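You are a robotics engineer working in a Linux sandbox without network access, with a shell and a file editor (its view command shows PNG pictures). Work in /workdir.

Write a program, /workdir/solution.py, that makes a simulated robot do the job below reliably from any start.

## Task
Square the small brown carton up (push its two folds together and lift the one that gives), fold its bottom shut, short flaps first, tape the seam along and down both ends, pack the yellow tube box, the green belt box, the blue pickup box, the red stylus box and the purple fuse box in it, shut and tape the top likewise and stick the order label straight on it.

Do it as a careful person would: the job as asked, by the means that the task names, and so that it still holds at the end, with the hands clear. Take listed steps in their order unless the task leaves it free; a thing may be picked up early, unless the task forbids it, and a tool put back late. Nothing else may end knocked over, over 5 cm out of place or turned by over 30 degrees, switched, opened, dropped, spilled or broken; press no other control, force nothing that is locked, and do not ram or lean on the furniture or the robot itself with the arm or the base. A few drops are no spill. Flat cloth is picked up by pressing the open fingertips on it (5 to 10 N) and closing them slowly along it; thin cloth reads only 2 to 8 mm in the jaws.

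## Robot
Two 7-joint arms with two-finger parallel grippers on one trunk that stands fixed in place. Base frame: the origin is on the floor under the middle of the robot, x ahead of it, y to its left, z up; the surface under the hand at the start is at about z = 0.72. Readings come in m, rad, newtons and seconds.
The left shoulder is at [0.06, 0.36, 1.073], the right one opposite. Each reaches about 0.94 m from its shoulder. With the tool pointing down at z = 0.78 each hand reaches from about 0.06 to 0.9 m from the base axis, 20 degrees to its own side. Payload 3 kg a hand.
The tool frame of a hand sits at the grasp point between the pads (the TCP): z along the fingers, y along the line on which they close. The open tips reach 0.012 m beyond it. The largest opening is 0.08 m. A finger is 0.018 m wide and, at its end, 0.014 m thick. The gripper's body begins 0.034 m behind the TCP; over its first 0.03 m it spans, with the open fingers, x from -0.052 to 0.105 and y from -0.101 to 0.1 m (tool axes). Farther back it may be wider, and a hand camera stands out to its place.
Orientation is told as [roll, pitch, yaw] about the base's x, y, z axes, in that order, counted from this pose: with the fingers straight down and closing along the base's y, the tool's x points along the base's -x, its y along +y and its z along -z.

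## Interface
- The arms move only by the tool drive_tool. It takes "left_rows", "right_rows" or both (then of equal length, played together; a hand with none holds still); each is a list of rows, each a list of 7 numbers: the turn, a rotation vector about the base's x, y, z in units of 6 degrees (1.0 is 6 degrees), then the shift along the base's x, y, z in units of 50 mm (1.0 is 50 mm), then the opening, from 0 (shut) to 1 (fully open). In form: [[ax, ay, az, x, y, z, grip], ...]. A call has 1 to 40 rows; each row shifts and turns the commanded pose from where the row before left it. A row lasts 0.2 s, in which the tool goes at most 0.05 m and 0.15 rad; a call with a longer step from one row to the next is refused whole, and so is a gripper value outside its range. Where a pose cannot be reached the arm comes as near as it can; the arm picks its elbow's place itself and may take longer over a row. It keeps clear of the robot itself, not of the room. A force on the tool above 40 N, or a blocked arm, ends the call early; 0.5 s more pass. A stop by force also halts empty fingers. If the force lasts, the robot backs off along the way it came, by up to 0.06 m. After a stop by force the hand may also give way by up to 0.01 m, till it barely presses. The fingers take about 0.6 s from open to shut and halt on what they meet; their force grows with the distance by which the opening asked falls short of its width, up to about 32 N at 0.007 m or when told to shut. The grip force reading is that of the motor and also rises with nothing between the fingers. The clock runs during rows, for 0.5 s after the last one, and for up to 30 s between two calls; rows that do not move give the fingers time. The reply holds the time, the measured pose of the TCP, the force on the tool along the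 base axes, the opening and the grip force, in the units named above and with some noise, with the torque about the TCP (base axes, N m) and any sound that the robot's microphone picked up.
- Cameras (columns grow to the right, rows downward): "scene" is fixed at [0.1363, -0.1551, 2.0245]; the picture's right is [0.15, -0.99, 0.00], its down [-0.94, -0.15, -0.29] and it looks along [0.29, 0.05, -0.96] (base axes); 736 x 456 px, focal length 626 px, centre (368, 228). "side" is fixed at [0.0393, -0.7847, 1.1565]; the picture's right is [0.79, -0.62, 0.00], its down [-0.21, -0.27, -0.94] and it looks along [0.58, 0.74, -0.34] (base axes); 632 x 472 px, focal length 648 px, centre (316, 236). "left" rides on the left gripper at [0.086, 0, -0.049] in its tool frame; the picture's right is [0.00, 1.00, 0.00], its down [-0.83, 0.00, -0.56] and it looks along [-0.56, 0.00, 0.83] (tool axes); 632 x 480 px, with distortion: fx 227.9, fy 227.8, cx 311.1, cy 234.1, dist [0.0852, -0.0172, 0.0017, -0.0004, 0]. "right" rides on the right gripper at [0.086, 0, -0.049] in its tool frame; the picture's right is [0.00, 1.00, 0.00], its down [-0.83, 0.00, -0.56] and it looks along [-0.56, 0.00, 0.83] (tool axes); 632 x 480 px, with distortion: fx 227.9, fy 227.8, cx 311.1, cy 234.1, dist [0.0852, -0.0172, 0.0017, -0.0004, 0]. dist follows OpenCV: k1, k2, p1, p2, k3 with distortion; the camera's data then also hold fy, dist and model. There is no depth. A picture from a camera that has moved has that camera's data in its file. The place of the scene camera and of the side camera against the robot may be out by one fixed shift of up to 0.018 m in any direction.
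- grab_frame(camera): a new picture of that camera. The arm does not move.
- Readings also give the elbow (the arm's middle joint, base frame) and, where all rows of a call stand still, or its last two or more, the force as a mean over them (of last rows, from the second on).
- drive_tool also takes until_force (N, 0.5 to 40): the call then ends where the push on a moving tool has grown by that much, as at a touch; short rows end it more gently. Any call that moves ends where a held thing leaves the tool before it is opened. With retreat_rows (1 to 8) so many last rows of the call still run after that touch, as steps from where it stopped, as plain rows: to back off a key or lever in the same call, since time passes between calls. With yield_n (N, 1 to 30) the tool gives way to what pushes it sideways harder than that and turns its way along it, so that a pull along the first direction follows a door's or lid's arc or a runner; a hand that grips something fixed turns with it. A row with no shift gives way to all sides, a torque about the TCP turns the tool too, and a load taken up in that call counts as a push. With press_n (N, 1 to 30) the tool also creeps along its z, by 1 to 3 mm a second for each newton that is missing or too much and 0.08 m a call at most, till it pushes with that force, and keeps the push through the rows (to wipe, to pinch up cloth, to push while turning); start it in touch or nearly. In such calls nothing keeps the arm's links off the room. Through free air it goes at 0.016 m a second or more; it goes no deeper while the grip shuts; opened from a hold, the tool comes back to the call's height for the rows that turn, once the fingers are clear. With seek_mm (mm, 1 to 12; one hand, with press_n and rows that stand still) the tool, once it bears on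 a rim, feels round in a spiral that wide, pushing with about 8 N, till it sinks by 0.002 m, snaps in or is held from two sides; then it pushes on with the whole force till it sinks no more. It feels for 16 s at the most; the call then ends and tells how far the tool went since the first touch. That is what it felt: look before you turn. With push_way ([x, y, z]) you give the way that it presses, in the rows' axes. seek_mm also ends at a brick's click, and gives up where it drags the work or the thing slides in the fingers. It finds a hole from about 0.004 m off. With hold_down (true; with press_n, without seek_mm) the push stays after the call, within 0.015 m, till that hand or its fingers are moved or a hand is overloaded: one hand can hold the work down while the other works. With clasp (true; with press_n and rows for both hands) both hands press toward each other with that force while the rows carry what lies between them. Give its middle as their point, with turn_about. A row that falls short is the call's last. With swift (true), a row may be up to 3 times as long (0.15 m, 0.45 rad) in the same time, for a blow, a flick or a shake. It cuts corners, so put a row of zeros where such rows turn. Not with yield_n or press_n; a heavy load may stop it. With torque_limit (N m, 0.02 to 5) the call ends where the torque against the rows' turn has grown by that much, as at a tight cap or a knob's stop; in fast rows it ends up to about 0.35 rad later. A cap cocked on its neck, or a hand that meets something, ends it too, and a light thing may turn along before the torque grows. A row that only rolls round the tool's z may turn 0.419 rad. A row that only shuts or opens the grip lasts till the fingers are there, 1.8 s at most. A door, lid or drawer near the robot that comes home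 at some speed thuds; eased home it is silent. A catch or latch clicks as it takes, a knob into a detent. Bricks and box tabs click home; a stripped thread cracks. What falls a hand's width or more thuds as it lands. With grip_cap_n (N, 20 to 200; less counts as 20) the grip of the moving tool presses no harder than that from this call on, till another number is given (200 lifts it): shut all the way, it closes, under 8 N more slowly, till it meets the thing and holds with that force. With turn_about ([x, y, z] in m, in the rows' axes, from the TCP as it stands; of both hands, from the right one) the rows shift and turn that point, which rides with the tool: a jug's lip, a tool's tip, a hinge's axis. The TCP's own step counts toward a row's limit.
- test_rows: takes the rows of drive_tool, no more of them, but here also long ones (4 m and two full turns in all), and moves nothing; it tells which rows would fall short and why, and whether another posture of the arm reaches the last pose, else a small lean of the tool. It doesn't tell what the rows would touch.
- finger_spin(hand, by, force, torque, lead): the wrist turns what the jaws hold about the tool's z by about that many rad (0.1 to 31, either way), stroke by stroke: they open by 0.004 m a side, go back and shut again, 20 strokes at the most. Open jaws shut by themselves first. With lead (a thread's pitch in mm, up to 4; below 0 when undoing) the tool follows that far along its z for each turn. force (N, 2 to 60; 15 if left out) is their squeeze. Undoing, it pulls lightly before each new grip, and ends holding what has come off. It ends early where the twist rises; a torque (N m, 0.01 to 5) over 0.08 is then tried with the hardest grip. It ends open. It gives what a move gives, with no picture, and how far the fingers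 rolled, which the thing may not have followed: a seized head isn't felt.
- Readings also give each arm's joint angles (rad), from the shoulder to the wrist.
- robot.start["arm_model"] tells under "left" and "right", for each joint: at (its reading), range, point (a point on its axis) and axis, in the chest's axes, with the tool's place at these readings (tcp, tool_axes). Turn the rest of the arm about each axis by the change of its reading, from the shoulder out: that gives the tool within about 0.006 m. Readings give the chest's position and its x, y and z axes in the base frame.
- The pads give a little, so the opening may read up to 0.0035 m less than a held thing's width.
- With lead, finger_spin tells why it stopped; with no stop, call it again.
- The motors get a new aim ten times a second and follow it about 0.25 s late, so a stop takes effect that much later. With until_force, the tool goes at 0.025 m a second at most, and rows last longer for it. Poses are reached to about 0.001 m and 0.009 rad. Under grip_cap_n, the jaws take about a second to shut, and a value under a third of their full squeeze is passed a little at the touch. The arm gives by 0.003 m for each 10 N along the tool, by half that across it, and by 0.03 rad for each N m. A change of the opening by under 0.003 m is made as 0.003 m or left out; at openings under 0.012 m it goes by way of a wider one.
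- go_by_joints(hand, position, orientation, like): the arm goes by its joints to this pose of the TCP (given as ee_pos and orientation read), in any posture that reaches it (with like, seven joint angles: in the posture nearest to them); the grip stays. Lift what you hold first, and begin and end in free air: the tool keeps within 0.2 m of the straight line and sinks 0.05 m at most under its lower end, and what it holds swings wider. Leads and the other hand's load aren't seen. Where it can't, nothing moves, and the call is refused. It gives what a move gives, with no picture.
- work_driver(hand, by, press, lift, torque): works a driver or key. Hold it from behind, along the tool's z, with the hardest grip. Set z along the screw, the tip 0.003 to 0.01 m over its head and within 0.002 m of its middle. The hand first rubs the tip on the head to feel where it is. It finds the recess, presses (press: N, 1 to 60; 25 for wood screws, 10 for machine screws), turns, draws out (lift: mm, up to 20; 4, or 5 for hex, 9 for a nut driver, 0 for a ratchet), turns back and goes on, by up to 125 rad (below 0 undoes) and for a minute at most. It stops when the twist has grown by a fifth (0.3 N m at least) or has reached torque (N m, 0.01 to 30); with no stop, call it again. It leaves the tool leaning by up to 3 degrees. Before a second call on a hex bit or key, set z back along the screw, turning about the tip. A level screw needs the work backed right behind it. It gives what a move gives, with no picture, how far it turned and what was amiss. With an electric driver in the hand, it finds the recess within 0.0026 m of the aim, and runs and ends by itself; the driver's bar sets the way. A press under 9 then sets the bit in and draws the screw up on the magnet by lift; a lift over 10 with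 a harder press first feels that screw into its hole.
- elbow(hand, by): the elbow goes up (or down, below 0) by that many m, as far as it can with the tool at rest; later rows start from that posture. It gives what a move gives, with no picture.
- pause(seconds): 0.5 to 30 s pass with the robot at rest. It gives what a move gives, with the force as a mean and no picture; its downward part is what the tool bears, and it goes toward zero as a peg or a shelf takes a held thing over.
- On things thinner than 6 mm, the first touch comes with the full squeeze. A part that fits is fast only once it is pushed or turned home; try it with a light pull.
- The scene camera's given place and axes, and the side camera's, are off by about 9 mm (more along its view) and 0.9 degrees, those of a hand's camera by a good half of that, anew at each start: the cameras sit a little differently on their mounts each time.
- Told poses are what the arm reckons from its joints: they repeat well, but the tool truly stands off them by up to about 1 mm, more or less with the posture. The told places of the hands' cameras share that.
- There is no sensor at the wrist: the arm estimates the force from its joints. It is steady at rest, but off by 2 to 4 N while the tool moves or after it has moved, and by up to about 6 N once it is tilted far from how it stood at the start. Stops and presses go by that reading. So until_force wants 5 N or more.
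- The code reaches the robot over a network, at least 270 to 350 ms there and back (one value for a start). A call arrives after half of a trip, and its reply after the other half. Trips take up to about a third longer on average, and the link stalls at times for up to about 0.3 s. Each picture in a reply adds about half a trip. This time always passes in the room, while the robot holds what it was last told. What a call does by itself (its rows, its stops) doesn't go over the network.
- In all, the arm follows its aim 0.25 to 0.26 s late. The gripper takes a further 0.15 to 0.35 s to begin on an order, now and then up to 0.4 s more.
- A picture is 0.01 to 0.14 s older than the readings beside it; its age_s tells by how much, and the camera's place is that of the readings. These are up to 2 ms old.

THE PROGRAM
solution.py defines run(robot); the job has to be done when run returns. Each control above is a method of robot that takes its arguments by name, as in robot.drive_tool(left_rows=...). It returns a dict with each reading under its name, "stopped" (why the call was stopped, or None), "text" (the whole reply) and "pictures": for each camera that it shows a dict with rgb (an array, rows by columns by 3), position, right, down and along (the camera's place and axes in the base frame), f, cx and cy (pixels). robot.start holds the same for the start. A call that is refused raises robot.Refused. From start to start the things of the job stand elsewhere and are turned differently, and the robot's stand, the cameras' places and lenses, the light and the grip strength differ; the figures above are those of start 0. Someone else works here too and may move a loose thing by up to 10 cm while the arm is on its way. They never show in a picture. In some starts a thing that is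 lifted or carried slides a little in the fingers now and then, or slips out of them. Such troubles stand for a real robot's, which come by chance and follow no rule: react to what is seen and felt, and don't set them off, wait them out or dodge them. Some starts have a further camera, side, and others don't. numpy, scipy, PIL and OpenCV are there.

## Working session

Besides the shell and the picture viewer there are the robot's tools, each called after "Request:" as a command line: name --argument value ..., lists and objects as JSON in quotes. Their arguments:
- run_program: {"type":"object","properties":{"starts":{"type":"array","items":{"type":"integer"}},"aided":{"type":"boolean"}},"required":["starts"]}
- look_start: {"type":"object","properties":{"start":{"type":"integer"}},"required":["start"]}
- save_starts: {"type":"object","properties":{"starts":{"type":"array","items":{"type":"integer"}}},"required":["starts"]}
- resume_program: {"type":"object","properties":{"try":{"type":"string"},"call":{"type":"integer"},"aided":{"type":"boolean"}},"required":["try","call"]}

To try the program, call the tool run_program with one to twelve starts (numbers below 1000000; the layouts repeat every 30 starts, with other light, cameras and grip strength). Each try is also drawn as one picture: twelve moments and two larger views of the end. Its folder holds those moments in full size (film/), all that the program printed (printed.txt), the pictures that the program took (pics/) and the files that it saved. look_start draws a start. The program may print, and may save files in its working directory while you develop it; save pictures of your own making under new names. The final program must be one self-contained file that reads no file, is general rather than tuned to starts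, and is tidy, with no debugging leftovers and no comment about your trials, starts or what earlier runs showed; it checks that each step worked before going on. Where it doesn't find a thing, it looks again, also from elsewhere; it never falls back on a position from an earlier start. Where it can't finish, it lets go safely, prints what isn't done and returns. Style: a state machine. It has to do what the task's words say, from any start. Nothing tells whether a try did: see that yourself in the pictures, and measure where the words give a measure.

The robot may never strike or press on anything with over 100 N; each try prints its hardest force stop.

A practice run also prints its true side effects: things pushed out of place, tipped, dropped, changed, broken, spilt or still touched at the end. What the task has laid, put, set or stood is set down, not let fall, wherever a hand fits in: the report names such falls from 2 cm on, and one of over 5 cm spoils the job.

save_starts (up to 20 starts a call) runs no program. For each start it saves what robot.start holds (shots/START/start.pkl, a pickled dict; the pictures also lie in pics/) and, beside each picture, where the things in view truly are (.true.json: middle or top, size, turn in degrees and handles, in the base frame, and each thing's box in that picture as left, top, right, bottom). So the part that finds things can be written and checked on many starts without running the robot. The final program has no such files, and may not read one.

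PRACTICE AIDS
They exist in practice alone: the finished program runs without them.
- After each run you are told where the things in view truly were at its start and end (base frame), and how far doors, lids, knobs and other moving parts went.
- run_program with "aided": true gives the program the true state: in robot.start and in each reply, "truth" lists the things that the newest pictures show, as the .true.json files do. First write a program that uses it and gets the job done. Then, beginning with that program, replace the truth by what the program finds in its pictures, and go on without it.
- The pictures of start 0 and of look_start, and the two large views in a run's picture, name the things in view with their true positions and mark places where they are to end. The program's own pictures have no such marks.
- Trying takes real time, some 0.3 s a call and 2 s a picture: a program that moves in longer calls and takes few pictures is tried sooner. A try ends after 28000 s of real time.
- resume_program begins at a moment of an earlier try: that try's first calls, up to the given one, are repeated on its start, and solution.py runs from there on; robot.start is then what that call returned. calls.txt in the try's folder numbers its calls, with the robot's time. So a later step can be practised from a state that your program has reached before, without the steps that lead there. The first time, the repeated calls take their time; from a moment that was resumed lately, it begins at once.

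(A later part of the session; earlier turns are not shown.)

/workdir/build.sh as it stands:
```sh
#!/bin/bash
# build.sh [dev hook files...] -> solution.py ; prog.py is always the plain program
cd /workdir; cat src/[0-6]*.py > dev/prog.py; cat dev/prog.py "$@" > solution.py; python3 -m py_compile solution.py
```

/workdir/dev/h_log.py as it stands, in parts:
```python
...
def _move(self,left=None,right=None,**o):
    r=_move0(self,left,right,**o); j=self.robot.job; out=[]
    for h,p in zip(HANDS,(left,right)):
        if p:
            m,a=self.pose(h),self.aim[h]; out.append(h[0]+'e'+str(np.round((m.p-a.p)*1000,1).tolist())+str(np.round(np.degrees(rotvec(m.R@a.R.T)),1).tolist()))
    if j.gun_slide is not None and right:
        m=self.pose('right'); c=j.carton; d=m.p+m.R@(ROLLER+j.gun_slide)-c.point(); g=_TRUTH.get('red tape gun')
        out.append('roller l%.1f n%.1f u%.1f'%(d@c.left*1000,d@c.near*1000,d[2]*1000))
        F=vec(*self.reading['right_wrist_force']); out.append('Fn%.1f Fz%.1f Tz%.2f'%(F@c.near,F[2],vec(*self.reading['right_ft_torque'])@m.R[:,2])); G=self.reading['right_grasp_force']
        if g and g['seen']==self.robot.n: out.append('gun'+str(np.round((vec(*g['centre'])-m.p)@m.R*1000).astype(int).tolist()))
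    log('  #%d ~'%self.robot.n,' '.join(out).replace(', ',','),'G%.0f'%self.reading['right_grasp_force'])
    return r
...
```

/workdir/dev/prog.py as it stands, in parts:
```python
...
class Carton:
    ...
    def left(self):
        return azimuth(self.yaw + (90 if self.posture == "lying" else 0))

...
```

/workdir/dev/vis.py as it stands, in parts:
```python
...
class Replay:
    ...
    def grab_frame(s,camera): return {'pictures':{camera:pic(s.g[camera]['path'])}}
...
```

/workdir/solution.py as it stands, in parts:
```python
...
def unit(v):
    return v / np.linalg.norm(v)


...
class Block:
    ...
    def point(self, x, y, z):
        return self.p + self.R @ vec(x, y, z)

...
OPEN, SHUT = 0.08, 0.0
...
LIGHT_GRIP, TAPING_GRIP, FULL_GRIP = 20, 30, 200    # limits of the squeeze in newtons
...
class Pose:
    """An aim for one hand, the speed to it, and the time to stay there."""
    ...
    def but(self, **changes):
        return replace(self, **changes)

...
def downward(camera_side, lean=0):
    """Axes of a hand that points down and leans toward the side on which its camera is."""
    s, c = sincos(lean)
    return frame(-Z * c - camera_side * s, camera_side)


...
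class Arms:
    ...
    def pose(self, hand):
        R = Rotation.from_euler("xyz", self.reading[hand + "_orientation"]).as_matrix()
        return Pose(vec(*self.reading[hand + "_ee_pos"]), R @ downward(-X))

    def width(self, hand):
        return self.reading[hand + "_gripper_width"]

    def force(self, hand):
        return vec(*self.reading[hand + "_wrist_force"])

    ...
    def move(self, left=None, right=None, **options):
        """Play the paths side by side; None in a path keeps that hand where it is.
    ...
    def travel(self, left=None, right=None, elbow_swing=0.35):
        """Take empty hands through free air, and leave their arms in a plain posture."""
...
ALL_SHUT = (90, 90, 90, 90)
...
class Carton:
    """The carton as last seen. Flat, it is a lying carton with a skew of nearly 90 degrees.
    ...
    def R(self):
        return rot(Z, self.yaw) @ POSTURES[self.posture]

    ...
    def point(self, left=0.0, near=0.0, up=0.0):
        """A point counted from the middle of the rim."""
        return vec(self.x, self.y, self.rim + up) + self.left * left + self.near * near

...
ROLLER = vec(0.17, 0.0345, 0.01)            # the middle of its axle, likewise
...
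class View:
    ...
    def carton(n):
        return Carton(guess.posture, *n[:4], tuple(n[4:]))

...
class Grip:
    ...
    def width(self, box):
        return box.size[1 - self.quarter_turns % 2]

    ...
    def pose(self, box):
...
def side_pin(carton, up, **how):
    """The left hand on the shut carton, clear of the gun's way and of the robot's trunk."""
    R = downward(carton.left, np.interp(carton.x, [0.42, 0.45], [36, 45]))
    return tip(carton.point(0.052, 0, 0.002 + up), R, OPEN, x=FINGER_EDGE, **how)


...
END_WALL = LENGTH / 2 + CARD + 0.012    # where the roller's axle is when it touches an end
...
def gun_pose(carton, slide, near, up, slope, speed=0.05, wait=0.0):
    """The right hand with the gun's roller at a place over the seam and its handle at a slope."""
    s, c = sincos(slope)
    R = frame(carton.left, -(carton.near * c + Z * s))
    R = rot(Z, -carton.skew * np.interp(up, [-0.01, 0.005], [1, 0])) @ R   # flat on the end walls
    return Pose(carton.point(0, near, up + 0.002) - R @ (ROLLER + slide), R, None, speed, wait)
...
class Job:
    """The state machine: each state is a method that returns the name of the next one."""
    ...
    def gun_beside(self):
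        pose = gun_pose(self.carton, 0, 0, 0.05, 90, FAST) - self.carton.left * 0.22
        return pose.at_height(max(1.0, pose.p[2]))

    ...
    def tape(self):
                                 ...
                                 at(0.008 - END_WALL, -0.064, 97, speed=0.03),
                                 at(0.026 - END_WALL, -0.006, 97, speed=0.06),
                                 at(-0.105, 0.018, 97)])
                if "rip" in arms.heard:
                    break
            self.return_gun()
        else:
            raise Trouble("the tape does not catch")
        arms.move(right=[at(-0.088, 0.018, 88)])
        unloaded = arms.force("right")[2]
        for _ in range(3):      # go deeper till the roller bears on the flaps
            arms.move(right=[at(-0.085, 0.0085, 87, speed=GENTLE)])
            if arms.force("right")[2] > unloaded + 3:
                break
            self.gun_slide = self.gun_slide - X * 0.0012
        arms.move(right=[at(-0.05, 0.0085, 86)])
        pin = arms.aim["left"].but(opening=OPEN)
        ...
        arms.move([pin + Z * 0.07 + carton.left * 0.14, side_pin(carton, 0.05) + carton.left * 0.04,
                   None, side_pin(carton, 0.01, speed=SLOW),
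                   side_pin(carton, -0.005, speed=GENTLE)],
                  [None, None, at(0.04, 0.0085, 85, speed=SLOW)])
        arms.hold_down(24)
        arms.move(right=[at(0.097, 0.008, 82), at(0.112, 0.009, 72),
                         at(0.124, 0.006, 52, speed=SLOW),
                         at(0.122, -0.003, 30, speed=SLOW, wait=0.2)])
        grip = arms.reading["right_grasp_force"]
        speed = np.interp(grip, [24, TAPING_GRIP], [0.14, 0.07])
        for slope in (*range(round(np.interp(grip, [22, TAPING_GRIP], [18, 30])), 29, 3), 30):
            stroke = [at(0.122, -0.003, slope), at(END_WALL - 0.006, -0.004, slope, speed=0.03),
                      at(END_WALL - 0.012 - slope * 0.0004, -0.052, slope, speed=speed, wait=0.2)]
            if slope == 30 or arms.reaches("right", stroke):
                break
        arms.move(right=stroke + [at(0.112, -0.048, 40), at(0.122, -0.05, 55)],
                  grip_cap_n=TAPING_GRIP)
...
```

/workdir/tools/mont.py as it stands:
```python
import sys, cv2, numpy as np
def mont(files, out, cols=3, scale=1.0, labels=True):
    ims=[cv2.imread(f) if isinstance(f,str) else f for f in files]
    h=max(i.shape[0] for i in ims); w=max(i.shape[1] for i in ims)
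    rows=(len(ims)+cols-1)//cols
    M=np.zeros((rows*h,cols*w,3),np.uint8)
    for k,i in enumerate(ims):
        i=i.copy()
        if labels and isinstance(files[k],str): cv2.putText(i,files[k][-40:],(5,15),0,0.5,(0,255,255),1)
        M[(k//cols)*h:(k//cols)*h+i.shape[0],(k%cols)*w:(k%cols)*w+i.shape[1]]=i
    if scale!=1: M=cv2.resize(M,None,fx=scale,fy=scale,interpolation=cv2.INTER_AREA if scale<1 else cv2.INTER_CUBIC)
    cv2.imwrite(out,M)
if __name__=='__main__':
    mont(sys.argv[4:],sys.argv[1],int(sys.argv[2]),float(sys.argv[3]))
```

View /workdir/v/a.png

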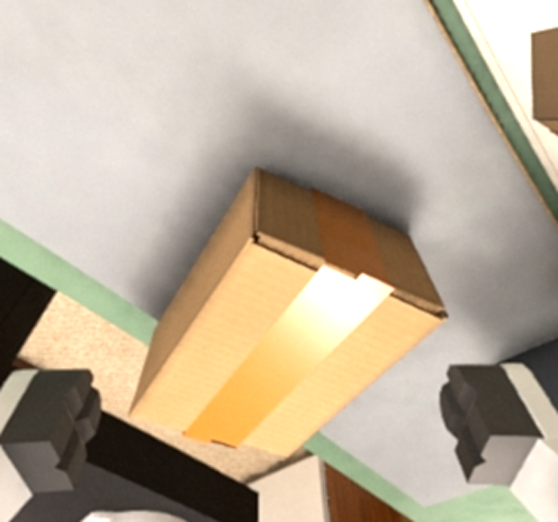

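```bash
cd /workdir; cat runs/10[0-9]_*/log.txt runs/11[01]_*/log.txt 2>/dev/null | grep -o "heard: [a-z, ]*" | sed 's/ *$//' | sort | uniq -c | sort -rn | head; grep -l "snap, rip" runs/1[01]*/log.txt | head -20; grep -h -A1 "snap, rip" runs/11[01]*/log.txt | cut -c1-150 | head -20
```

```text
    313 heard: rip
     80 heard: snap
     69 heard: rip, snap, rip
     11 heard: rip, rip
      7 heard: rip, snap, rip, rip
      4 heard: thud
      1 heard: thud btf
      1 heard: snap, rip
runs/103_start4020/log.txt
runs/103_start4021/log.txt
runs/103_start4022/log.txt
runs/103_start4023/log.txt
runs/103_start4024/log.txt
runs/103_start4025/log.txt
runs/103_start4027/log.txt
runs/103_start4028/log.txt
runs/103_start4029/log.txt
runs/103_start4044/log.txt
runs/103_start4048/log.txt
runs/107_start5020/log.txt
runs/107_start5026/log.txt
runs/107_start5027/log.txt
runs/107_start5029/log.txt
runs/110_start7021/log.txt
runs/110_start7036/log.txt
runs/110_start7039/log.txt
runs/110_start7042/log.txt
runs/110_start7043/log.txt
  #232 t583 drive r[0.7622,0.0099,1.0037]F[2,0,-3]w0.0221  heard: rip, snap, rip, rip C[0.606,-0.049,0.775]y-179t90 bbf90 btf90 bw93 ftf90 rbf90 rtf90
  #232 ~ re[-0.2,-0.3,-0.0][0.2,-0.2,0.0] roller l0.2 n-105.4 u19.8 Fn-1.8 Fz-2.6 Tz0.21 gun[28,-17,12] G42
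--
  #238 t609 drive r[0.4111,0.0059,0.9299]F[3,-2,-4]w0.0244  heard: rip, snap, rip C[0.607,-0.049,0.775]y-179t90 bbf90 btf90 bw93 ftf90 ltf90 lw87 rtf9
  #238 ~ re[-0.0,-0.3,-0.1][0.1,-0.4,-0.1] roller l0.0 n120.9 u-47.6 Fn-2.6 Fz-3.7 Tz0.33 gun[31,-12,12] G28
--
  #240 t617 drive r[0.7156,0.0416,1.003]F[-3,0,-5]w0.0221  heard: rip, snap, rip C[0.573,-0.047,0.775]y-169t90 bbf90 btf90 bw93 ftf90 rbf90 rtf90 rw87
  #240 ~ re[0.5,-0.2,-0.0][-0.1,0.3,0.2] roller l-0.5 n-104.5 u20.3 Fn3.0 Fz-5.0 Tz0.56 gun[30,-18,10] G27
--
  #247 t643 drive r[0.3705,-0.0274,0.928]F[0,0,-5]w0.0244  heard: rip, snap, rip C[0.573,-0.046,0.775]y-169t90 bbf90 btf90 bw93 ftf90 ltf90 lw87 rtf90
  #247 ~ re[-0.3,-0.8,-1.5][-0.3,-0.2,0.0] roller l-1.5 n122.1 u-49.4 Fn0.4 Fz-5.3 Tz0.55 gun[32,-12,9] G27
--
  #325 t808 drive r[0.6067,0.1004,1.0029]F[-1,-4,-7]w0.022  heard: rip, snap, rip C[0.498,-0.029,0.775]y-151t90 bbf90 btf90 bw93 ftf90 rbf90 rtf90 rw8
  #325 ~ re[0.7,1.2,-1.0][-0.0,-0.0,0.1] roller l0.5 n-106.2 u19.0 Fn3.3 Fz-6.8 Tz-0.18 gun[28,-17,10] G38
--
  #331 t831 drive r[0.3024,-0.0765,0.9298]F[0,-3,-8]w0.0241  heard: rip, snap, rip C[0.498,-0.029,0.775]y-150t90 bbf90 btf90 bw93 ftf90 ltf90 rtf90 rw
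  #331 ~ re[0.5,0.7,-0.4][0.4,-0.4,0.1] roller l0.7 n119.7 u-47.7 Fn2.1 Fz-8.3 Tz-0.20 gun[29,-12,10] G38
--
  #216 t566 drive r[0.6536,0.055,1.0037]F[-1,-2,-8]w0.022  heard: rip, snap, rip C[0.532,-0.059,0.775]y-159t90 bbf90 btf90 bw93 ftf90 rbf90 rtf90 rw87
  #216 ~ re[-1.1,-0.2,0.0][-0.4,0.1,0.5] roller l-1.3 n-103.3 u20.2 Fn1.7 Fz-7.7 Tz-0.19 gun[30,-17,10] G26
```

```bash
cd /workdir; cat > dev/x_gap.py <<'EOF'

def run(robot):
    import inspect,textwrap
    j=Job(robot); arms=j.arms; carton=j.carton=Carton("upright",0.510,-0.1185,109.0,skew=-2.9,flaps=ALL_SHUT); self=j
    j.gun_slide=np.zeros(3)
    def at(*p,**h): return gun_pose(carton,j.gun_slide,*p,**h)
    arms.aim['right']=at(-0.105,0.018,97).but(opening=SHUT)
    src=open('solution.py').read(); a=src.index('        arms.move(right=[at(-0.088, 0.018, 88)])'); b=src.index('        grip = arms.reading["right_grasp_force"]')
    exec(textwrap.dedent(src[a:b]),dict(globals(),**locals()))
    def go(*ps,**o):
        arms.move(right=list(ps),**o); m=arms.pose('right'); d=m.p+m.R@(ROLLER+j.gun_slide)-carton.point(); print('n%.1f u%.1f'%(d@carton.near*1000,d[2]*1000),arms.force('right'),arms.width('right'),arms.heard)
    go(at(0.122,-0.003,30),at(END_WALL-0.006,-0.004,30,speed=0.03),grip_cap_n=TAPING_GRIP)
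    for f in np.linspace(0,1,9)[1:]:
        go(at(END_WALL-0.006-0.018*f,-0.004-0.048*f,30,speed=0.03))
    go(at(0.112,-0.048,40)); go(at(0.122,-0.05,55)); go(at(0.16,-0.035,55,speed=0.15),grip_cap_n=FULL_GRIP); go(at(0.16,0.1,80,speed=0.15))
    arms.move([side_pin(carton, 0.06) + carton.left * 0.03], [None, j.gun_beside()])
    way=unit(carton.left*0.8+carton.near); arms.travel(Pose(carton.point(0,0,0.10)+way*0.2,downward(way),OPEN)); robot.grab_frame(camera='left')
EOF
./build.sh dev/x_gap.py; python3 - <<'EOF'
import glob,re
from collections import Counter
C=Counter()
for d in sorted(glob.glob('/workdir/runs/11[01]_*')):
    for l in open(d+'/log.txt'):
        if l.startswith('['): w=l.split(); st=w[1]; post=w[3] if len(w)>3 else ''
        elif st=='tape' and 'heard' in l: C[post,re.search(r'heard: [a-z, ]*',l).group(0).strip()]+=1
for k in sorted(C): print(k,C[k])
EOF
```

```text
('inverted', 'heard: rip') 116
('inverted', 'heard: rip, rip') 4
('inverted', 'heard: snap') 24
('upright', 'heard: rip') 68
('upright', 'heard: rip, rip') 6
('upright', 'heard: rip, snap, rip') 42
('upright', 'heard: rip, snap, rip, rip') 5
('upright', 'heard: snap') 24
```

Request:
resume_program --try "112_start6009" --call 211 --aided true

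```text
start 6009: the program ran to its end; ended at 605 s after 26 calls; force stops 0; side effects: sc gun is still touched; picture: runs/117_start6009/film.png
truly, at the start (base frame, m): small brown carton middle [0.535, -0.082, 0.732], turned -90.0 degrees; yellow tube box middle [0.685, 0.105, 0.747], turned -90.0 degrees; small brown carton inside top [0.498, -0.083, 0.801], turned -90.0 degrees; green belt box middle [0.767, 0.079, 0.736], turned 135.0 degrees; blue pickup box middle [0.504, 0.203, 0.744], turned -12.0 degrees; red stylus box middle [0.691, -0.089, 0.743], turned -75.0 degrees; purple fuse box middle [0.44, 0.105, 0.741], turned -90.0 degrees; order label middle [0.623, -0.408, 0.805], turned -90.0 degrees; small brown carton back bottom flap middle [0.457, -0.217, 0.74], turned to 0.0 degrees (shut 90.0, open 0.0); small brown carton right bottom flap middle [0.461, -0.25, 0.734], turned to -0.0 degrees (shut 90.0, open 0.0); small brown carton back wall middle [0.535, -0.217, 0.74], turned to 178.0 degrees (shut 90.0, open 0.0); small brown carton right wall middle [0.535, -0.25, 0.734], turned to 2.0 degrees (shut 90.0, open 0.0); packing job board middle [0.56, -0.2, 0.725], turned -90.0 degrees; small brown carton back top flap middle [0.613, -0.217, 0.74], turned to 0.0 degrees (shut 90.0, open 0.0); small brown carton right top flap middle [0.609, -0.25, 0.734], turned to -0.0 degrees (shut 90.0, open 0.0); small brown carton front bottom flap middle [0.457, -0.082, 0.732], turned to 0.0 degrees (shut 90.0, open 0.0)
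truly, at the end (base frame, m): small brown carton middle [0.537, -0.183, 0.775], turned -161.0 degrees; order label middle [0.623, -0.408, 0.805], turned -90.0 degrees; red tape gun middle [0.63, -0.311, 1.016], turned -148.0 degrees; small brown carton right top flap middle [0.446, -0.14, 0.814], turned to 90.0 degrees (shut 90.0, open 0.0); small brown carton right wall middle [0.414, -0.153, 0.775], turned to 87.1 degrees (shut 90.0, open 0.0); small brown carton back top flap middle [0.496, -0.087, 0.818], turned to 90.3 degrees (shut 90.0, open 0.0); small brown carton back wall middle [0.484, -0.055, 0.775], turned to 92.9 degrees (shut 90.0, open 0.0); small brown carton front top flap middle [0.525, -0.151, 0.818], turned to 90.3 degrees (shut 90.0, open 0.0); small brown carton left top flap middle [0.575, -0.098, 0.814], turned to 90.0 degrees (shut 90.0, open 0.0); label feeder middle [0.661, -0.408, 0.767], turned -90.0 degrees; small brown carton front bottom flap middle [0.525, -0.151, 0.732], turned to 90.0 degrees (shut 90.0, open 0.0); small brown carton left wall middle [0.606, -0.085, 0.775], turned to 87.1 degrees (shut 90.0, open 0.0); packing job board middle [0.56, -0.2, 0.725], turned -90.0 degrees; carton leaflet middle [0.833, -0.2, 0.853], turned -90.0 degrees; folded orange t-shirt middle [0.493, -0.199, 0.531], turned 1.0 degrees
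truly, parts that move: small brown carton back bottom flap turns from 90 (shut) to 0 (open) degrees: 0 at the start, 0 to 0 on the way, 0 at the end; small brown carton right bottom flap turns from 90 (shut) to 0 (open) degrees: -0 at the start, -0 to -0 on the way, -0 at the end; small brown carton back wall turns from 90 (shut) to 0 (open) degrees: 178 at the start, 92.9 to 178 on the way, 92.9 at the end; small brown carton right wall turns from 90 (shut) to 0 (open) degrees: 2 at the start, 2 to 87.1 on the way, 87.1 at the end; small brown carton back top flap turns from 90 (shut) to 0 (open) degrees: 0 at the start, 0 to 90.3 on the way, 90.3 at the end; small brown carton right top flap turns from 90 (shut) to 0 (open) degrees: -0 at the start, -0 to 90 on the way, 90 at the end; small brown carton front bottom flap turns from 90 (shut) to 0 (open) degrees: 0 at the start, 0 to 90 on the way, 90 at the end; small brown carton front top flap turns from 90 (shut) to 0 (open) degrees: 90.2 at the start, 90.2 to 90.4 on the way, 90.3 at the end
n110.6 u-2.5 [-6.2 -3.5 -7.2] 0.0229 heard: rip
n108.9 u-9.6 [-6.2 -1.4 -5.7] 0.0231 heard: rip
n105.9 u-14.7 [-5.6  0.  -7.4] 0.0234 
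n103.8 u-21.1 [-6.  -1.4 -7.3] 0.0237 
n101.4 u-26.9 [-4.5 -1.6 -6.6] 0.0239 heard: rip
n98.8 u-32.7 [-4.2 -1.9 -8.1] 0.0242 heard: snap, rip
n97.1 u-39.1 [-4.1 -2.2 -6.6] 0.0242 
n93.9 u-45.2 [-2.9 -1.5 -5.8] 0.0247 
n91.7 u-50.8 [-4.1 -0.7 -7.2] 0.0247 heard: rip
n108.8 u-44.4 [ 0.5 -0.4 -8.9] 0.0247 
n119.5 u-46.5 [-1.  -1.3 -8.9] 0.0247 
n157.5 u-32.0 [ 0.7  0.5 -8.5] 0.0247 
n156.3 u103.4 [-0.8 -0.1 -8.7] 0.0239 heard: snap
```

```bash
cd /workdir; for r in 103_start4025 090_start2013 093_start2020; do echo $r; grep -E "^\[.*(tape|pin)|heard" runs/$r/log.txt | sed -E 's/ (drive|go_by).*heard/ heard/; s/ C\[.*//' | tr '\n' '|' | cut -c1-1500; echo; done; grep -ln "snap" dev/*.py tools/* k/* 2>/dev/null | grep -v h_resume | head; ls k | head -30; python3 - <<'EOF'
import cv2,numpy as np,glob
f=sorted(glob.glob('runs/117_start6009/pics/*left.png'))[-1]
cv2.imwrite('v/a.png',cv2.resize(np.clip(cv2.imread(f)[100:340,160:470]*1.7,0,255).astype(np.uint8),None,fx=3,fy=3,interpolation=cv2.INTER_CUBIC))
EOF
```

```text
103_start4025
[11] tape t=164 inverted 0.606 -0.035 y90.6 s2 [90 90 90 90]|  #72 t196 heard: rip|  #74 t200 heard: snap, rip|  #75 t206 heard: rip|  #77 t214 heard: rip|  #78 t218 heard: rip|  #79 t221 heard: snap|[12] inspect_tape t=240 inverted 0.606 -0.035 y90.6 s2 [90 90 90 90]|[13] pin t=251 inverted 0.606 -0.036 y90.8 s4 [90 90 90 90]|[14] tape t=260 inverted 0.606 -0.036 y90.8 s4 [90 90 90 90]|  #104 t290 heard: rip|  #105 t294 heard: rip|  #107 t301 heard: rip|  #109 t308 heard: rip|  #110 t312 heard: rip|  #111 t315 heard: snap|[15] inspect_tape t=333 inverted 0.606 -0.036 y90.8 s4 [90 90 90 90]|[33] tape t=611 upright 0.602 -0.038 y88.9 s-4 [90 90 90 90]|  #258 t640 heard: rip, snap, rip|  #259 t644 heard: rip|  #261 t652 heard: rip|  #263 t660 heard: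 rip|  #264 t664 heard: rip, snap, rip|  #265 t666 heard: snap|[34] inspect_tape t=684 upright 0.602 -0.038 y88.9 s-4 [90 90 90 90]|

090_start2013
  #20 t51 heard: thud|[13] tape t=191 inverted 0.434 0.035 y120.1 s1 [90 88 88 85]|  #80 t228 heard: rip|  #82 t233 heard: snap, rip|  #83 t239 heard: rip|  #85 t246 heard: rip|  #86 t250 heard: rip|  #87 t253 heard: snap|[14] inspect_tape t=274 inverted 0.434 0.035 y120.1 s1 [90 88 88 85]|[15] pin t=283 inverted 0.435 0.034 y120.9 s3 [87 88 92 92]|[17] tape t=295 inverted 0.434 0.035 y120.1 s1 [90 89 88 83]|  #115 t327 heard: rip|  #116 t330 heard: rip|  #118 t339 heard: rip|  #120 t346 heard: rip|  #121 t350 heard: rip|  #122 t353 heard: snap|[18] inspect_tape t=374 inverted 0.434 0.035 y120.1 s1 [90 89 88 83]|  #175 t491 heard: thud|

093_start2020
[11] tape t=169 inverted 0.540 -0.068 y101.3 s2 [90 89 90 87]|  #69 t203 heard: rip|  #70 t206 heard: rip|  #72 t215 heard: rip|  #74 t222 heard: rip|  #76 t226 heard: rip|  #77 t229 heard: snap|[12] inspect_tape t=248 inverted 0.540 -0.068 y101.3 s2 [90 89 90 87]|[30] tape t=538 upright 0.547 -0.076 y101.8 s-3 [89 90 85 92]|  #227 t569 heard: rip, snap, rip|  #228 t572 heard: snap, rip|  #230 t580 heard: rip|  #232 t588 heard: rip|  #234 t593 heard: rip, snap, rip|  #235 t595 heard: snap|[31] inspect_tape t=619 upright 0.547 -0.076 y101.8 s-3 [89 90 85 92]|[32] pin t=635 upright 0.548 -0.077 y102.1 s-2 [86 86 92 89]|[34] tape t=649 upright 0.548 -0.077 y101.6 s-3 [88 90 83 86]|  #264 t679 heard: rip, snap, rip, rip|  #265 t682 heard: rip|  #266 t684 heard: rip|  #267 t690 heard: rip|  #269 t697 heard: rip|  #271 t702 heard: rip, snap, rip|  #272 t704 heard: snap|[35] inspect_tape t=726 upright 0.548 -0.077 y101.6 s-3 [88 90 83 86]|

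k
```

View /workdir/v/a.png

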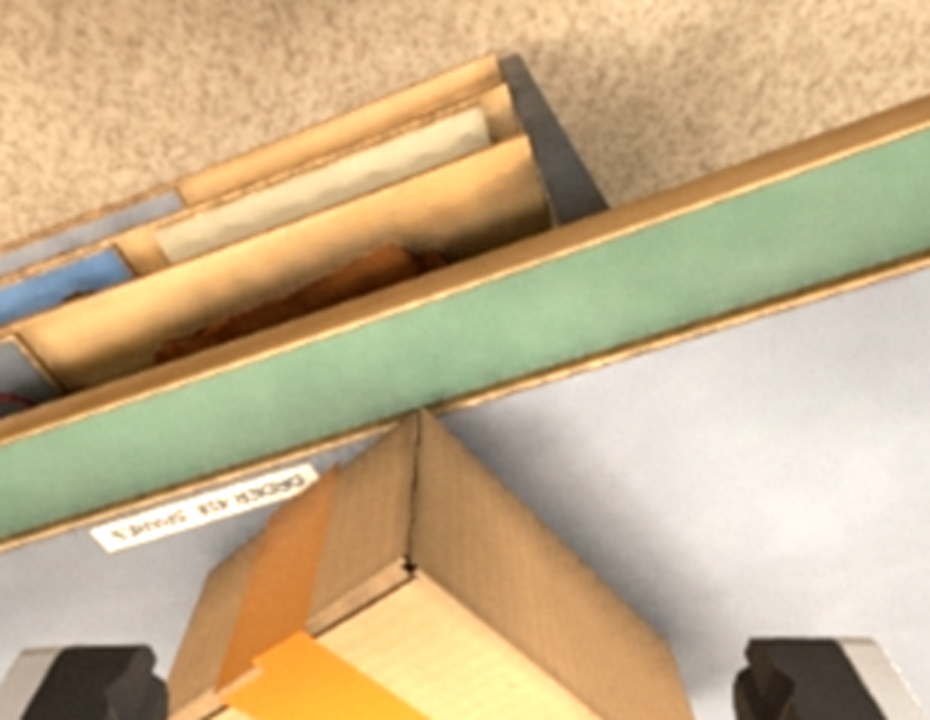

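```bash
cd /workdir; ./build.sh; sed -n 118,232p runs/112_start6003/calls.txt | awk '{printf "%s:%s:%s ", $1,$2,substr($4,1,2)} END{print ""}'; ls runs/112_start6003/pics | grep png | sed 's/.png//' | awk -F_ '$1>140 && $1<290' | tr '\n' ' '; ls runs/112_start6003/film
```

```text
118:356.1:dr 119:356.4:gr 120:358.0:dr 121:360.5:dr 122:364.1:dr 123:366.1:dr 124:369.9:dr 125:370.2:gr 126:370.7:gr 127:372.9:dr 128:374.8:dr 129:377.2:dr 130:377.6:gr 131:378.1:te 132:382.7:dr 133:383.1:gr 134:384.7:dr 135:387.2:dr 136:389.8:dr 137:391.9:dr 138:395.7:dr 139:396.0:gr 140:396.5:gr 141:398.8:dr 142:400.6:dr 143:403.2:dr 144:403.6:gr 145:404.1:te 146:408.3:dr 147:408.6:gr 148:410.9:dr 149:413.4:dr 150:416.0:dr 151:418.5:dr 152:420.3:dr 153:422.4:dr 154:424.5:dr 155:427.3:dr 156:430.0:dr 157:431.2:dr 158:433.1:dr 159:439.0:go 160:439.3:gr 161:439.8:gr 162:442.4:dr 163:445.6:dr 164:448.8:go 165:449.1:gr 166:452.4:dr 167:452.7:gr 168:455.1:dr 169:455.4:gr 170:456.9:dr 171:457.2:gr 172:458.7:te 173:462.2:dr 174:462.5:gr 175:464.7:dr 176:467.1:dr 177:469.8:dr 178:473.8:dr 179:476.3:dr 180:476.7:gr 181:477.2:gr 182:479.4:dr 183:481.2:dr 184:483.9:dr 185:484.2:gr 186:484.7:te 187:489.8:dr 188:490.1:gr 189:491.6:dr 190:494.1:dr 191:496.9:dr 192:498.9:dr 193:503.4:dr 194:503.7:gr 195:504.2:gr 196:506.4:dr 197:508.3:dr 198:510.9:dr 199:511.2:gr 200:511.8:te 201:514.6:dr 202:515.0:gr 203:516.5:dr 204:519.0:dr 205:521.6:dr 206:523.6:dr 207:525.9:dr 208:526.2:gr 209:526.7:gr 210:529.1:dr 211:530.9:dr 212:533.5:dr 213:533.9:gr 214:537.3:dr 215:543.1:go 216:543.4:gr 217:544.0:gr 218:546.5:dr 219:554.7:dr 220:562.8:dr 221:565.2:dr 222:565.5:gr 223:566.0:gr 224:574.2:dr 225:577.2:dr 226:583.5:dr 227:586.0:dr 228:590.8:go 229:595.3:dr 230:598.1:dr 231:600.0:dr 232:600.4:gr 
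141_right 146_left 147_right 151_left 158_left 159_right 163_left 166_left 173_left 174_right 178_left 182_left 196_left 197_right 201_left 203_left 206_left 208_left 211_left 217_left 219_right 223_left 226_left 233_left 234_right 238_left 241_left 247_left 248_right 253_left 256_left 257_right 263_left 264_right 274_right 276_right 278_right 288_left 289_right 00_0s.png
01_41s.png
02_79s.png
03_111s.png
04_144s.png
05_190s.png
06_266s.png
07_345s.png
08_430s.png
09_531s.png
10_738s.png
11_831s.png
```

```bash
cd /workdir; cat > solution.py <<'EOF'
def run(robot):
    print(robot.start['text'][:700]); print(robot.start.get('stopped'))
    for c in ('left','scene'): robot.grab_frame(camera=c)
EOF
python3 tools/mont.py v/a.png 2 1.0 runs/112_start6003/pics/182_left.png runs/112_start6003/pics/196_left.png runs/112_start6003/pics/208_left.png runs/112_start6003/film/08_430s.png
```

```text
(no output)
```

View /workdir/v/a.png

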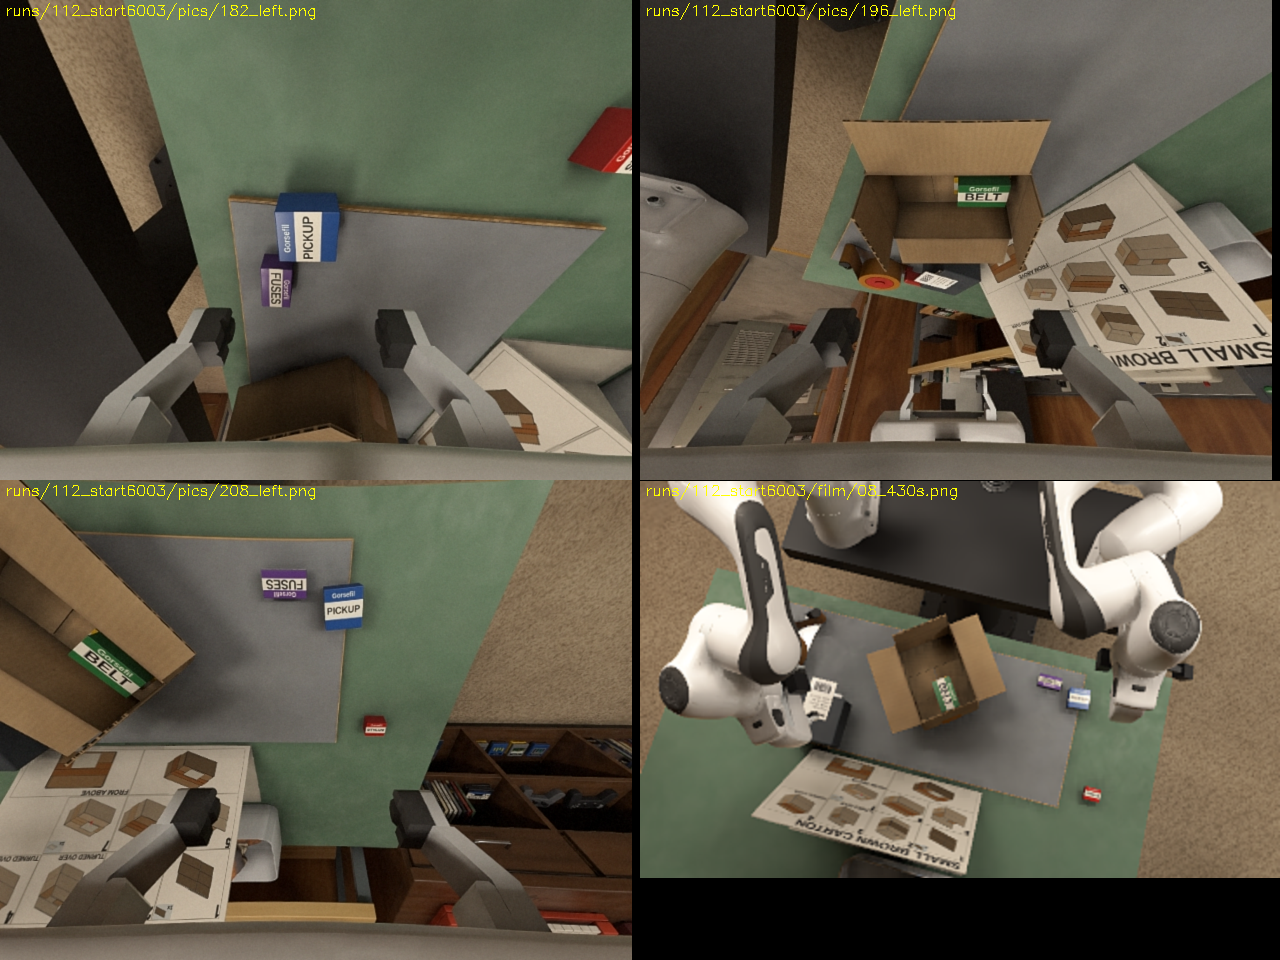

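Request:
resume_program --try "112_start6003" --call 152 --aided true

```text
start 6003: the program ran to its end; ended at 422 s after 2 calls; force stops 1, the hardest at 40 N; side effects: sc pickup is still touched; picture: runs/118_start6003/film.png
truly, at the start (base frame, m): small brown carton middle [0.435, 0.068, 0.732], turned -90.0 degrees; yellow tube box middle [0.585, 0.255, 0.747], turned -90.0 degrees; small brown carton inside top [0.398, 0.067, 0.801], turned -90.0 degrees; green belt box middle [0.505, 0.255, 0.741], turned -90.0 degrees; blue pickup box middle [0.366, 0.329, 0.747], turned 95.0 degrees; red stylus box middle [0.651, 0.192, 0.733], turned 96.0 degrees; purple fuse box middle [0.34, 0.255, 0.741], turned -90.0 degrees; order label middle [0.523, -0.258, 0.805], turned -90.0 degrees; small brown carton back top flap middle [0.513, -0.067, 0.74], turned to 0.0 degrees (shut 90.0, open 0.0); small brown carton back wall middle [0.435, -0.067, 0.74], turned to 178.0 degrees (shut 90.0, open 0.0); packing job board middle [0.46, -0.05, 0.725], turned -90.0 degrees; small brown carton back bottom flap middle [0.357, -0.067, 0.74], turned to 0.0 degrees (shut 90.0, open 0.0); small brown carton front top flap middle [0.513, 0.068, 0.732], turned to 0.0 degrees (shut 90.0, open 0.0); small brown carton left top flap middle [0.509, 0.1, 0.738], turned to 0.0 degrees (shut 90.0, open 0.0); small brown carton left wall middle [0.435, 0.1, 0.738], turned to 2.0 degrees (shut 90.0, open 0.0); carton leaflet middle [0.733, -0.05, 0.853], turned -90.0 degrees
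truly, at the end (base frame, m): small brown carton middle [0.443, -0.066, 0.775], turned -146.0 degrees; yellow tube box middle [0.438, 0.022, 0.754], turned 34.0 degrees; small brown carton inside top [0.404, -0.008, 0.738], turned -146.0 degrees; green belt box middle [0.439, 0.022, 0.782], turned 34.0 degrees; blue pickup box middle [0.366, 0.328, 0.922], turned 95.0 degrees; red stylus box middle [0.575, 0.409, 0.733], turned 90.0 degrees; purple fuse box middle [0.34, 0.255, 0.741], turned -90.0 degrees; order label middle [0.523, -0.258, 0.805], turned -90.0 degrees; small brown carton front top flap middle [0.462, -0.094, 0.823], turned to -82.0 degrees (shut 90.0, open 0.0); label feeder middle [0.561, -0.258, 0.767], turned -90.0 degrees; small brown carton back top flap middle [0.342, 0.074, 0.822], turned to -83.9 degrees (shut 90.0, open 0.0); small brown carton right top flap middle [0.318, -0.067, 0.849], turned to 0.3 degrees (shut 90.0, open 0.0); small brown carton left top flap middle [0.486, 0.047, 0.849], turned to 0.0 degrees (shut 90.0, open 0.0); red tape gun middle [0.462, -0.386, 0.759], turned 180.0 degrees; carton leaflet middle [0.733, -0.05, 0.853], turned -90.0 degrees; small brown carton back wall middle [0.361, 0.046, 0.775], turned to 92.4 degrees (shut 90.0, open 0.0)
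truly, parts that move: small brown carton back top flap turns from 90 (shut) to 0 (open) degrees: 0 at the start, -101.1 to 3.2 on the way, -83.9 at the end; small brown carton back wall turns from 90 (shut) to 0 (open) degrees: 178 at the start, 90.1 to 178 on the way, 92.4 at the end; small brown carton back bottom flap turns from 90 (shut) to 0 (open) degrees: 0 at the start, -1.5 to 90.3 on the way, 90.2 at the end; small brown carton front top flap turns from 90 (shut) to 0 (open) degrees: 0 at the start, -100.2 to 1.6 on the way, -82 at the end; small brown carton left top flap turns from 90 (shut) to 0 (open) degrees: 0 at the start, 0 to 0 on the way, 0 at the end; small brown carton left wall turns from 90 (shut) to 0 (open) degrees: 2 at the start, 2 to 89.9 on the way, 87.6 at the end; small brown carton left bottom flap turns from 90 (shut) to 0 (open) degrees: 0 at the start, 0 to 90.2 on the way, 89.9 at the end; small brown carton front bottom flap turns from 90 (shut) to 0 (open) degrees: 0 at the start, 0 to 90.4 on the way, 90.2 at the end
t: 420.3
left_ee_pos: [0.3652, 0.3423, 0.939]
left_orientation: [-0.002, 0.0, -1.483]
left_wrist_force: [1.4, -1.1, -0.4]
left_ft_torque: [0.09, -0.02, 0.21]
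left_gripper_width: 0.0464
left_grasp_force: 20.9
left_joint angles: [2.293, 0.93, -2.07, 2.909, 0.942, 1.056, -2.098]
left_elbow: [-0.0379, 0.1399, 1.2941]
right_ee_pos: [0.5411, -0.2198, 1.0198]
right_orientation: [0.002, -0.451, 2.159]
right_wrist_force: [-1.4, 0.8, -1.9]
right_ft_torque: [0.11, 0.06, 0.17]
right_gripper_width: 0.0801
right_grasp_force: 0.0
right_joint angles: [0.311, 0.028, -0.162, 2.164, 0.443, 1.19, -2.231]
right_elbow: [0.1502, -0.3451, 1.387]
left joints allow a turn about the tool's z of: [1.92, -4.363]
chest p
None
```

```bash
cd /workdir; ./build.sh; cmp solution.py dev/prog.py && echo plain; awk 'length>100{print FILENAME": "FNR}' src/*.py; cp -r src src_119
```

```text
plain
```

Request:
run_program --starts '[6012,6013,6014,6015,6016,6017,6018,6019,6020,6021,6022,6023]'

```text
start 6012: the program ran to its end; ended at 706 s after 281 calls; force stops 0; side effects: none; picture: runs/119_start6012/film.png
truly, at the start (base frame, m): small brown carton middle [0.578, 0.109, 0.732], turned -91.0 degrees; yellow tube box middle [0.73, 0.295, 0.747], turned -91.0 degrees; small brown carton inside top [0.541, 0.109, 0.801], turned -91.0 degrees; green belt box middle [0.65, 0.296, 0.741], turned -91.0 degrees; blue pickup box middle [0.566, 0.342, 0.747], turned -91.0 degrees; red stylus box middle [0.727, 0.093, 0.743], turned -122.0 degrees; purple fuse box middle [0.485, 0.297, 0.741], turned -91.0 degrees; order label middle [0.662, -0.218, 0.805], turned -91.0 degrees; label feeder middle [0.7, -0.218, 0.767], turned -91.0 degrees; small brown carton right top flap middle [0.65, -0.059, 0.734], turned to -0.0 degrees (shut 90.0, open 0.0); small brown carton back top flap middle [0.654, -0.027, 0.74], turned to 0.0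 degrees (shut 90.0, open 0.0); small brown carton right wall middle [0.576, -0.059, 0.734], turned to 2.0 degrees (shut 90.0, open 0.0); small brown carton back wall middle [0.576, -0.026, 0.74], turned to 178.0 degrees (shut 90.0, open 0.0); red tape gun middle [0.599, -0.344, 0.759], turned 179.0 degrees; packing job board middle [0.602, -0.009, 0.725], turned -91.0 degrees; small brown carton right bottom flap middle [0.502, -0.058, 0.734], turned to -0.0 degrees (shut 90.0, open 0.0)
truly, at the end (base frame, m): small brown carton middle [0.566, -0.055, 0.775], turned -168.0 degrees; yellow tube box middle [0.593, 0.027, 0.754], turned 11.0 degrees; small brown carton inside top [0.551, 0.013, 0.738], turned -168.0 degrees; green belt box middle [0.595, 0.028, 0.782], turned 10.0 degrees; blue pickup box middle [0.492, 0.004, 0.754], turned -169.0 degrees; red stylus box middle [0.537, -0.005, 0.746], turned 102.0 degrees; purple fuse box middle [0.492, 0.005, 0.782], turned -169.0 degrees; order label middle [0.54, 0.048, 0.82], turned -78.0 degrees; small brown carton back top flap middle [0.538, 0.045, 0.818], turned to 90.3 degrees (shut 90.0, open 0.0); small brown carton front top flap middle [0.559, -0.021, 0.818], turned to 90.3 degrees (shut 90.0, open 0.0); small brown carton back wall middle [0.531, 0.079, 0.775], turned to 92.9 degrees (shut 90.0, open 0.0); small brown carton right top flap middle [0.482, 0.0, 0.814], turned to 90.0 degrees (shut 90.0, open 0.0); small brown carton left top flap middle [0.615, 0.025, 0.814], turned to 90.0 degrees (shut 90.0, open 0.0); label feeder middle [0.7, -0.218, 0.767], turned -91.0 degrees; small brown carton left wall middle [0.648, 0.033, 0.775], turned to 87.1 degrees (shut 90.0, open 0.0); small brown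 carton right wall middle [0.449, -0.009, 0.775], turned to 87.1 degrees (shut 90.0, open 0.0)
truly, parts that move: small brown carton right top flap turns from 90 (shut) to 0 (open) degrees: -0 at the start, -0 to 90 on the way, 90 at the end; small brown carton back top flap turns from 90 (shut) to 0 (open) degrees: 0 at the start, -100.9 to 90.3 on the way, 90.3 at the end; small brown carton right wall turns from 90 (shut) to 0 (open) degrees: 2 at the start, 2 to 90.8 on the way, 87.1 at the end; small brown carton back wall turns from 90 (shut) to 0 (open) degrees: 178 at the start, 89.3 to 178 on the way, 92.9 at the end; small brown carton right bottom flap turns from 90 (shut) to 0 (open) degrees: -0 at the start, -0 to 90.1 on the way, 89.7 at the end; small brown carton left bottom flap turns from 90 (shut) to 0 (open) degrees: 0 at the start, 0 to 90 on the way, 89.7 at the end; small brown carton front bottom flap turns from 90 (shut) to 0 (open) degrees: 0 at the start, 0 to 90.4 on the way, 90 at the end; small brown carton left wall turns from 90 (shut) to 0 (open) degrees: 2 at the start, 2 to 90.8 on the way, 87.1 at the end
In 'pack': stopped in row 5 (left hand): the held thing left the tool; the commanded pose is now the measured one
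The carton is packed, taped and labelled.

start 6013: the program ran to its end; ended at 686 s after 270 calls; force stops 0; side effects: none; picture: runs/119_start6013/film.png
truly, at the start (base frame, m): small brown carton middle [0.585, 0.018, 0.732], turned -90.0 degrees; yellow tube box middle [0.735, 0.205, 0.747], turned -90.0 degrees; small brown carton inside top [0.548, 0.017, 0.801], turned -90.0 degrees; green belt box middle [0.655, 0.205, 0.741], turned -90.0 degrees; blue pickup box middle [0.433, 0.165, 0.745], turned 136.0 degrees; red stylus box middle [0.815, 0.149, 0.733], turned -68.0 degrees; purple fuse box middle [0.512, 0.171, 0.741], turned -99.0 degrees; order label middle [0.673, -0.308, 0.805], turned -90.0 degrees; label feeder middle [0.711, -0.308, 0.767], turned -90.0 degrees; small brown carton back wall middle [0.585, -0.117, 0.74], turned to 178.0 degrees (shut 90.0, open 0.0); small brown carton back top flap middle [0.663, -0.117, 0.74], turned to 0.0 degrees (shut 90.0, open 0.0); small brown carton right bottom flap middle [0.511, -0.15, 0.734], turned to -0.0 degrees (shut 90.0, open 0.0); small brown carton back bottom flap middle [0.507, -0.117, 0.74], turned to 0.0 degrees (shut 90.0, open 0.0); packing job board middle [0.61, -0.1, 0.725], turned -90.0 degrees; red tape gun middle [0.611, -0.435, 0.759], turned 180.0 degrees; carton leaflet middle [0.883, -0.1, 0.853], turned -90.0 degrees
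truly, at the end (base frame, m): small brown carton middle [0.571, -0.09, 0.775], turned -171.0 degrees; yellow tube box middle [0.602, -0.008, 0.754], turned 9.0 degrees; small brown carton inside top [0.56, -0.021, 0.738], turned -171.0 degrees; green belt box middle [0.601, -0.008, 0.782], turned 8.0 degrees; blue pickup box middle [0.502, -0.028, 0.754], turned 9.0 degrees; red stylus box middle [0.547, -0.037, 0.746], turned 99.0 degrees; purple fuse box middle [0.502, -0.027, 0.782], turned -172.0 degrees; order label middle [0.551, 0.013, 0.82], turned -81.0 degrees; small brown carton back top flap middle [0.548, 0.012, 0.818], turned to 90.3 degrees (shut 90.0, open 0.0); small brown carton front top flap middle [0.565, -0.056, 0.818], turned to 90.3 degrees (shut 90.0, open 0.0); small brown carton back wall middle [0.542, 0.046, 0.775], turned to 92.8 degrees (shut 90.0, open 0.0); small brown carton left top flap middle [0.623, -0.013, 0.814], turned to 90.0 degrees (shut 90.0, open 0.0); small brown carton right top flap middle [0.49, -0.031, 0.814], turned to 90.0 degrees (shut 90.0, open 0.0); small brown carton left wall middle [0.657, -0.005, 0.775], turned to 87.2 degrees (shut 90.0, open 0.0); small brown carton right wall middle [0.456, -0.038, 0.775], turned to 87.2 degrees (shut 90.0, open 0.0); packing job board middle [0.61, -0.1, 0.725], turned -90.0 degrees
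truly, parts that move: small brown carton back wall turns from 90 (shut) to 0 (open) degrees: 178 at the start, 89.5 to 178 on the way, 92.8 at the end; small brown carton back top flap turns from 90 (shut) to 0 (open) degrees: 0 at the start, -100.4 to 90.3 on the way, 90.3 at the end; small brown carton right bottom flap turns from 90 (shut) to 0 (open) degrees: -0 at the start, -0 to 90.4 on the way, 89.7 at the end; small brown carton back bottom flap turns from 90 (shut) to 0 (open) degrees: 0 at the start, -1.5 to 90.3 on the way, 90 at the end; small brown carton left bottom flap turns from 90 (shut) to 0 (open) degrees: 0 at the start, 0 to 90.7 on the way, 89.7 at the end; small brown carton front bottom flap turns from 90 (shut) to 0 (open) degrees: 0 at the start, 0 to 90.4 on the way, 90 at the end; small brown carton left wall turns from 90 (shut) to 0 (open) degrees: 2 at the start, 2 to 90.5 on the way, 87.2 at the end; small brown carton left top flap turns from 90 (shut) to 0 (open) degrees: 0 at the start, 0 to 90 on the way, 90 at the end
The carton is packed, taped and labelled.

start 6014: the program ran to its end; ended at 694 s after 269 calls; force stops 1, the hardest at 40 N; side effects: none; picture: runs/119_start6014/film.png
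truly, at the start (base frame, m): small brown carton middle [0.485, -0.032, 0.732], turned -90.0 degrees; yellow tube box middle [0.718, 0.145, 0.737], turned -92.0 degrees; small brown carton inside top [0.448, -0.033, 0.801], turned -90.0 degrees; green belt box middle [0.555, 0.155, 0.741], turned -90.0 degrees; blue pickup box middle [0.47, 0.2, 0.747], turned -90.0 degrees; red stylus box middle [0.386, 0.094, 0.743], turned -18.0 degrees; purple fuse box middle [0.39, 0.155, 0.741], turned -90.0 degrees; order label middle [0.573, -0.358, 0.805], turned -90.0 degrees; small brown carton back top flap middle [0.563, -0.167, 0.74], turned to 0.0 degrees (shut 90.0, open 0.0); small brown carton right top flap middle [0.559, -0.2, 0.734], turned to -0.0 degrees (shut 90.0, open 0.0); label feeder middle [0.611, -0.358, 0.767], turned -90.0 degrees; small brown carton back wall middle [0.485, -0.167, 0.74], turned to 178.0 degrees (shut 90.0, open 0.0); small brown carton right wall middle [0.485, -0.2, 0.734], turned to 2.0 degrees (shut 90.0, open 0.0); packing job board middle [0.51, -0.15, 0.725], turned -90.0 degrees; carton leaflet middle [0.783, -0.15, 0.853], turned -90.0 degrees; small brown carton right bottom flap middle [0.411, -0.2, 0.734], turned to -0.0 degrees (shut 90.0, open 0.0)
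truly, at the end (base frame, m): small brown carton middle [0.495, -0.127, 0.775], turned -151.0 degrees; yellow tube box middle [0.499, -0.038, 0.754], turned 30.0 degrees; small brown carton inside top [0.461, -0.066, 0.738], turned -151.0 degrees; green belt box middle [0.496, -0.039, 0.782], turned 29.0 degrees; blue pickup box middle [0.406, -0.092, 0.754], turned -152.0 degrees; red stylus box middle [0.452, -0.086, 0.746], turned -61.0 degrees; purple fuse box middle [0.406, -0.093, 0.782], turned -151.0 degrees; order label middle [0.44, -0.037, 0.82], turned -61.0 degrees; small brown carton back top flap middle [0.438, -0.039, 0.818], turned to 90.3 degrees (shut 90.0, open 0.0); small brown carton front top flap middle [0.478, -0.097, 0.818], turned to 90.3 degrees (shut 90.0, open 0.0); small brown carton back wall middle [0.421, -0.009, 0.775], turned to 92.9 degrees (shut 90.0, open 0.0); small brown carton right top flap middle [0.398, -0.099, 0.814], turned to 90.0 degrees (shut 90.0, open 0.0); small brown carton left top flap middle [0.518, -0.036, 0.814], turned to 90.0 degrees (shut 90.0, open 0.0); packing job board middle [0.51, -0.15, 0.725], turned -90.0 degrees; small brown carton left wall middle [0.547, -0.018, 0.775], turned to 87.1 degrees (shut 90.0, open 0.0); small brown carton right wall middle [0.369, -0.117, 0.775], turned to 87.1 degrees (shut 90.0, open 0.0)
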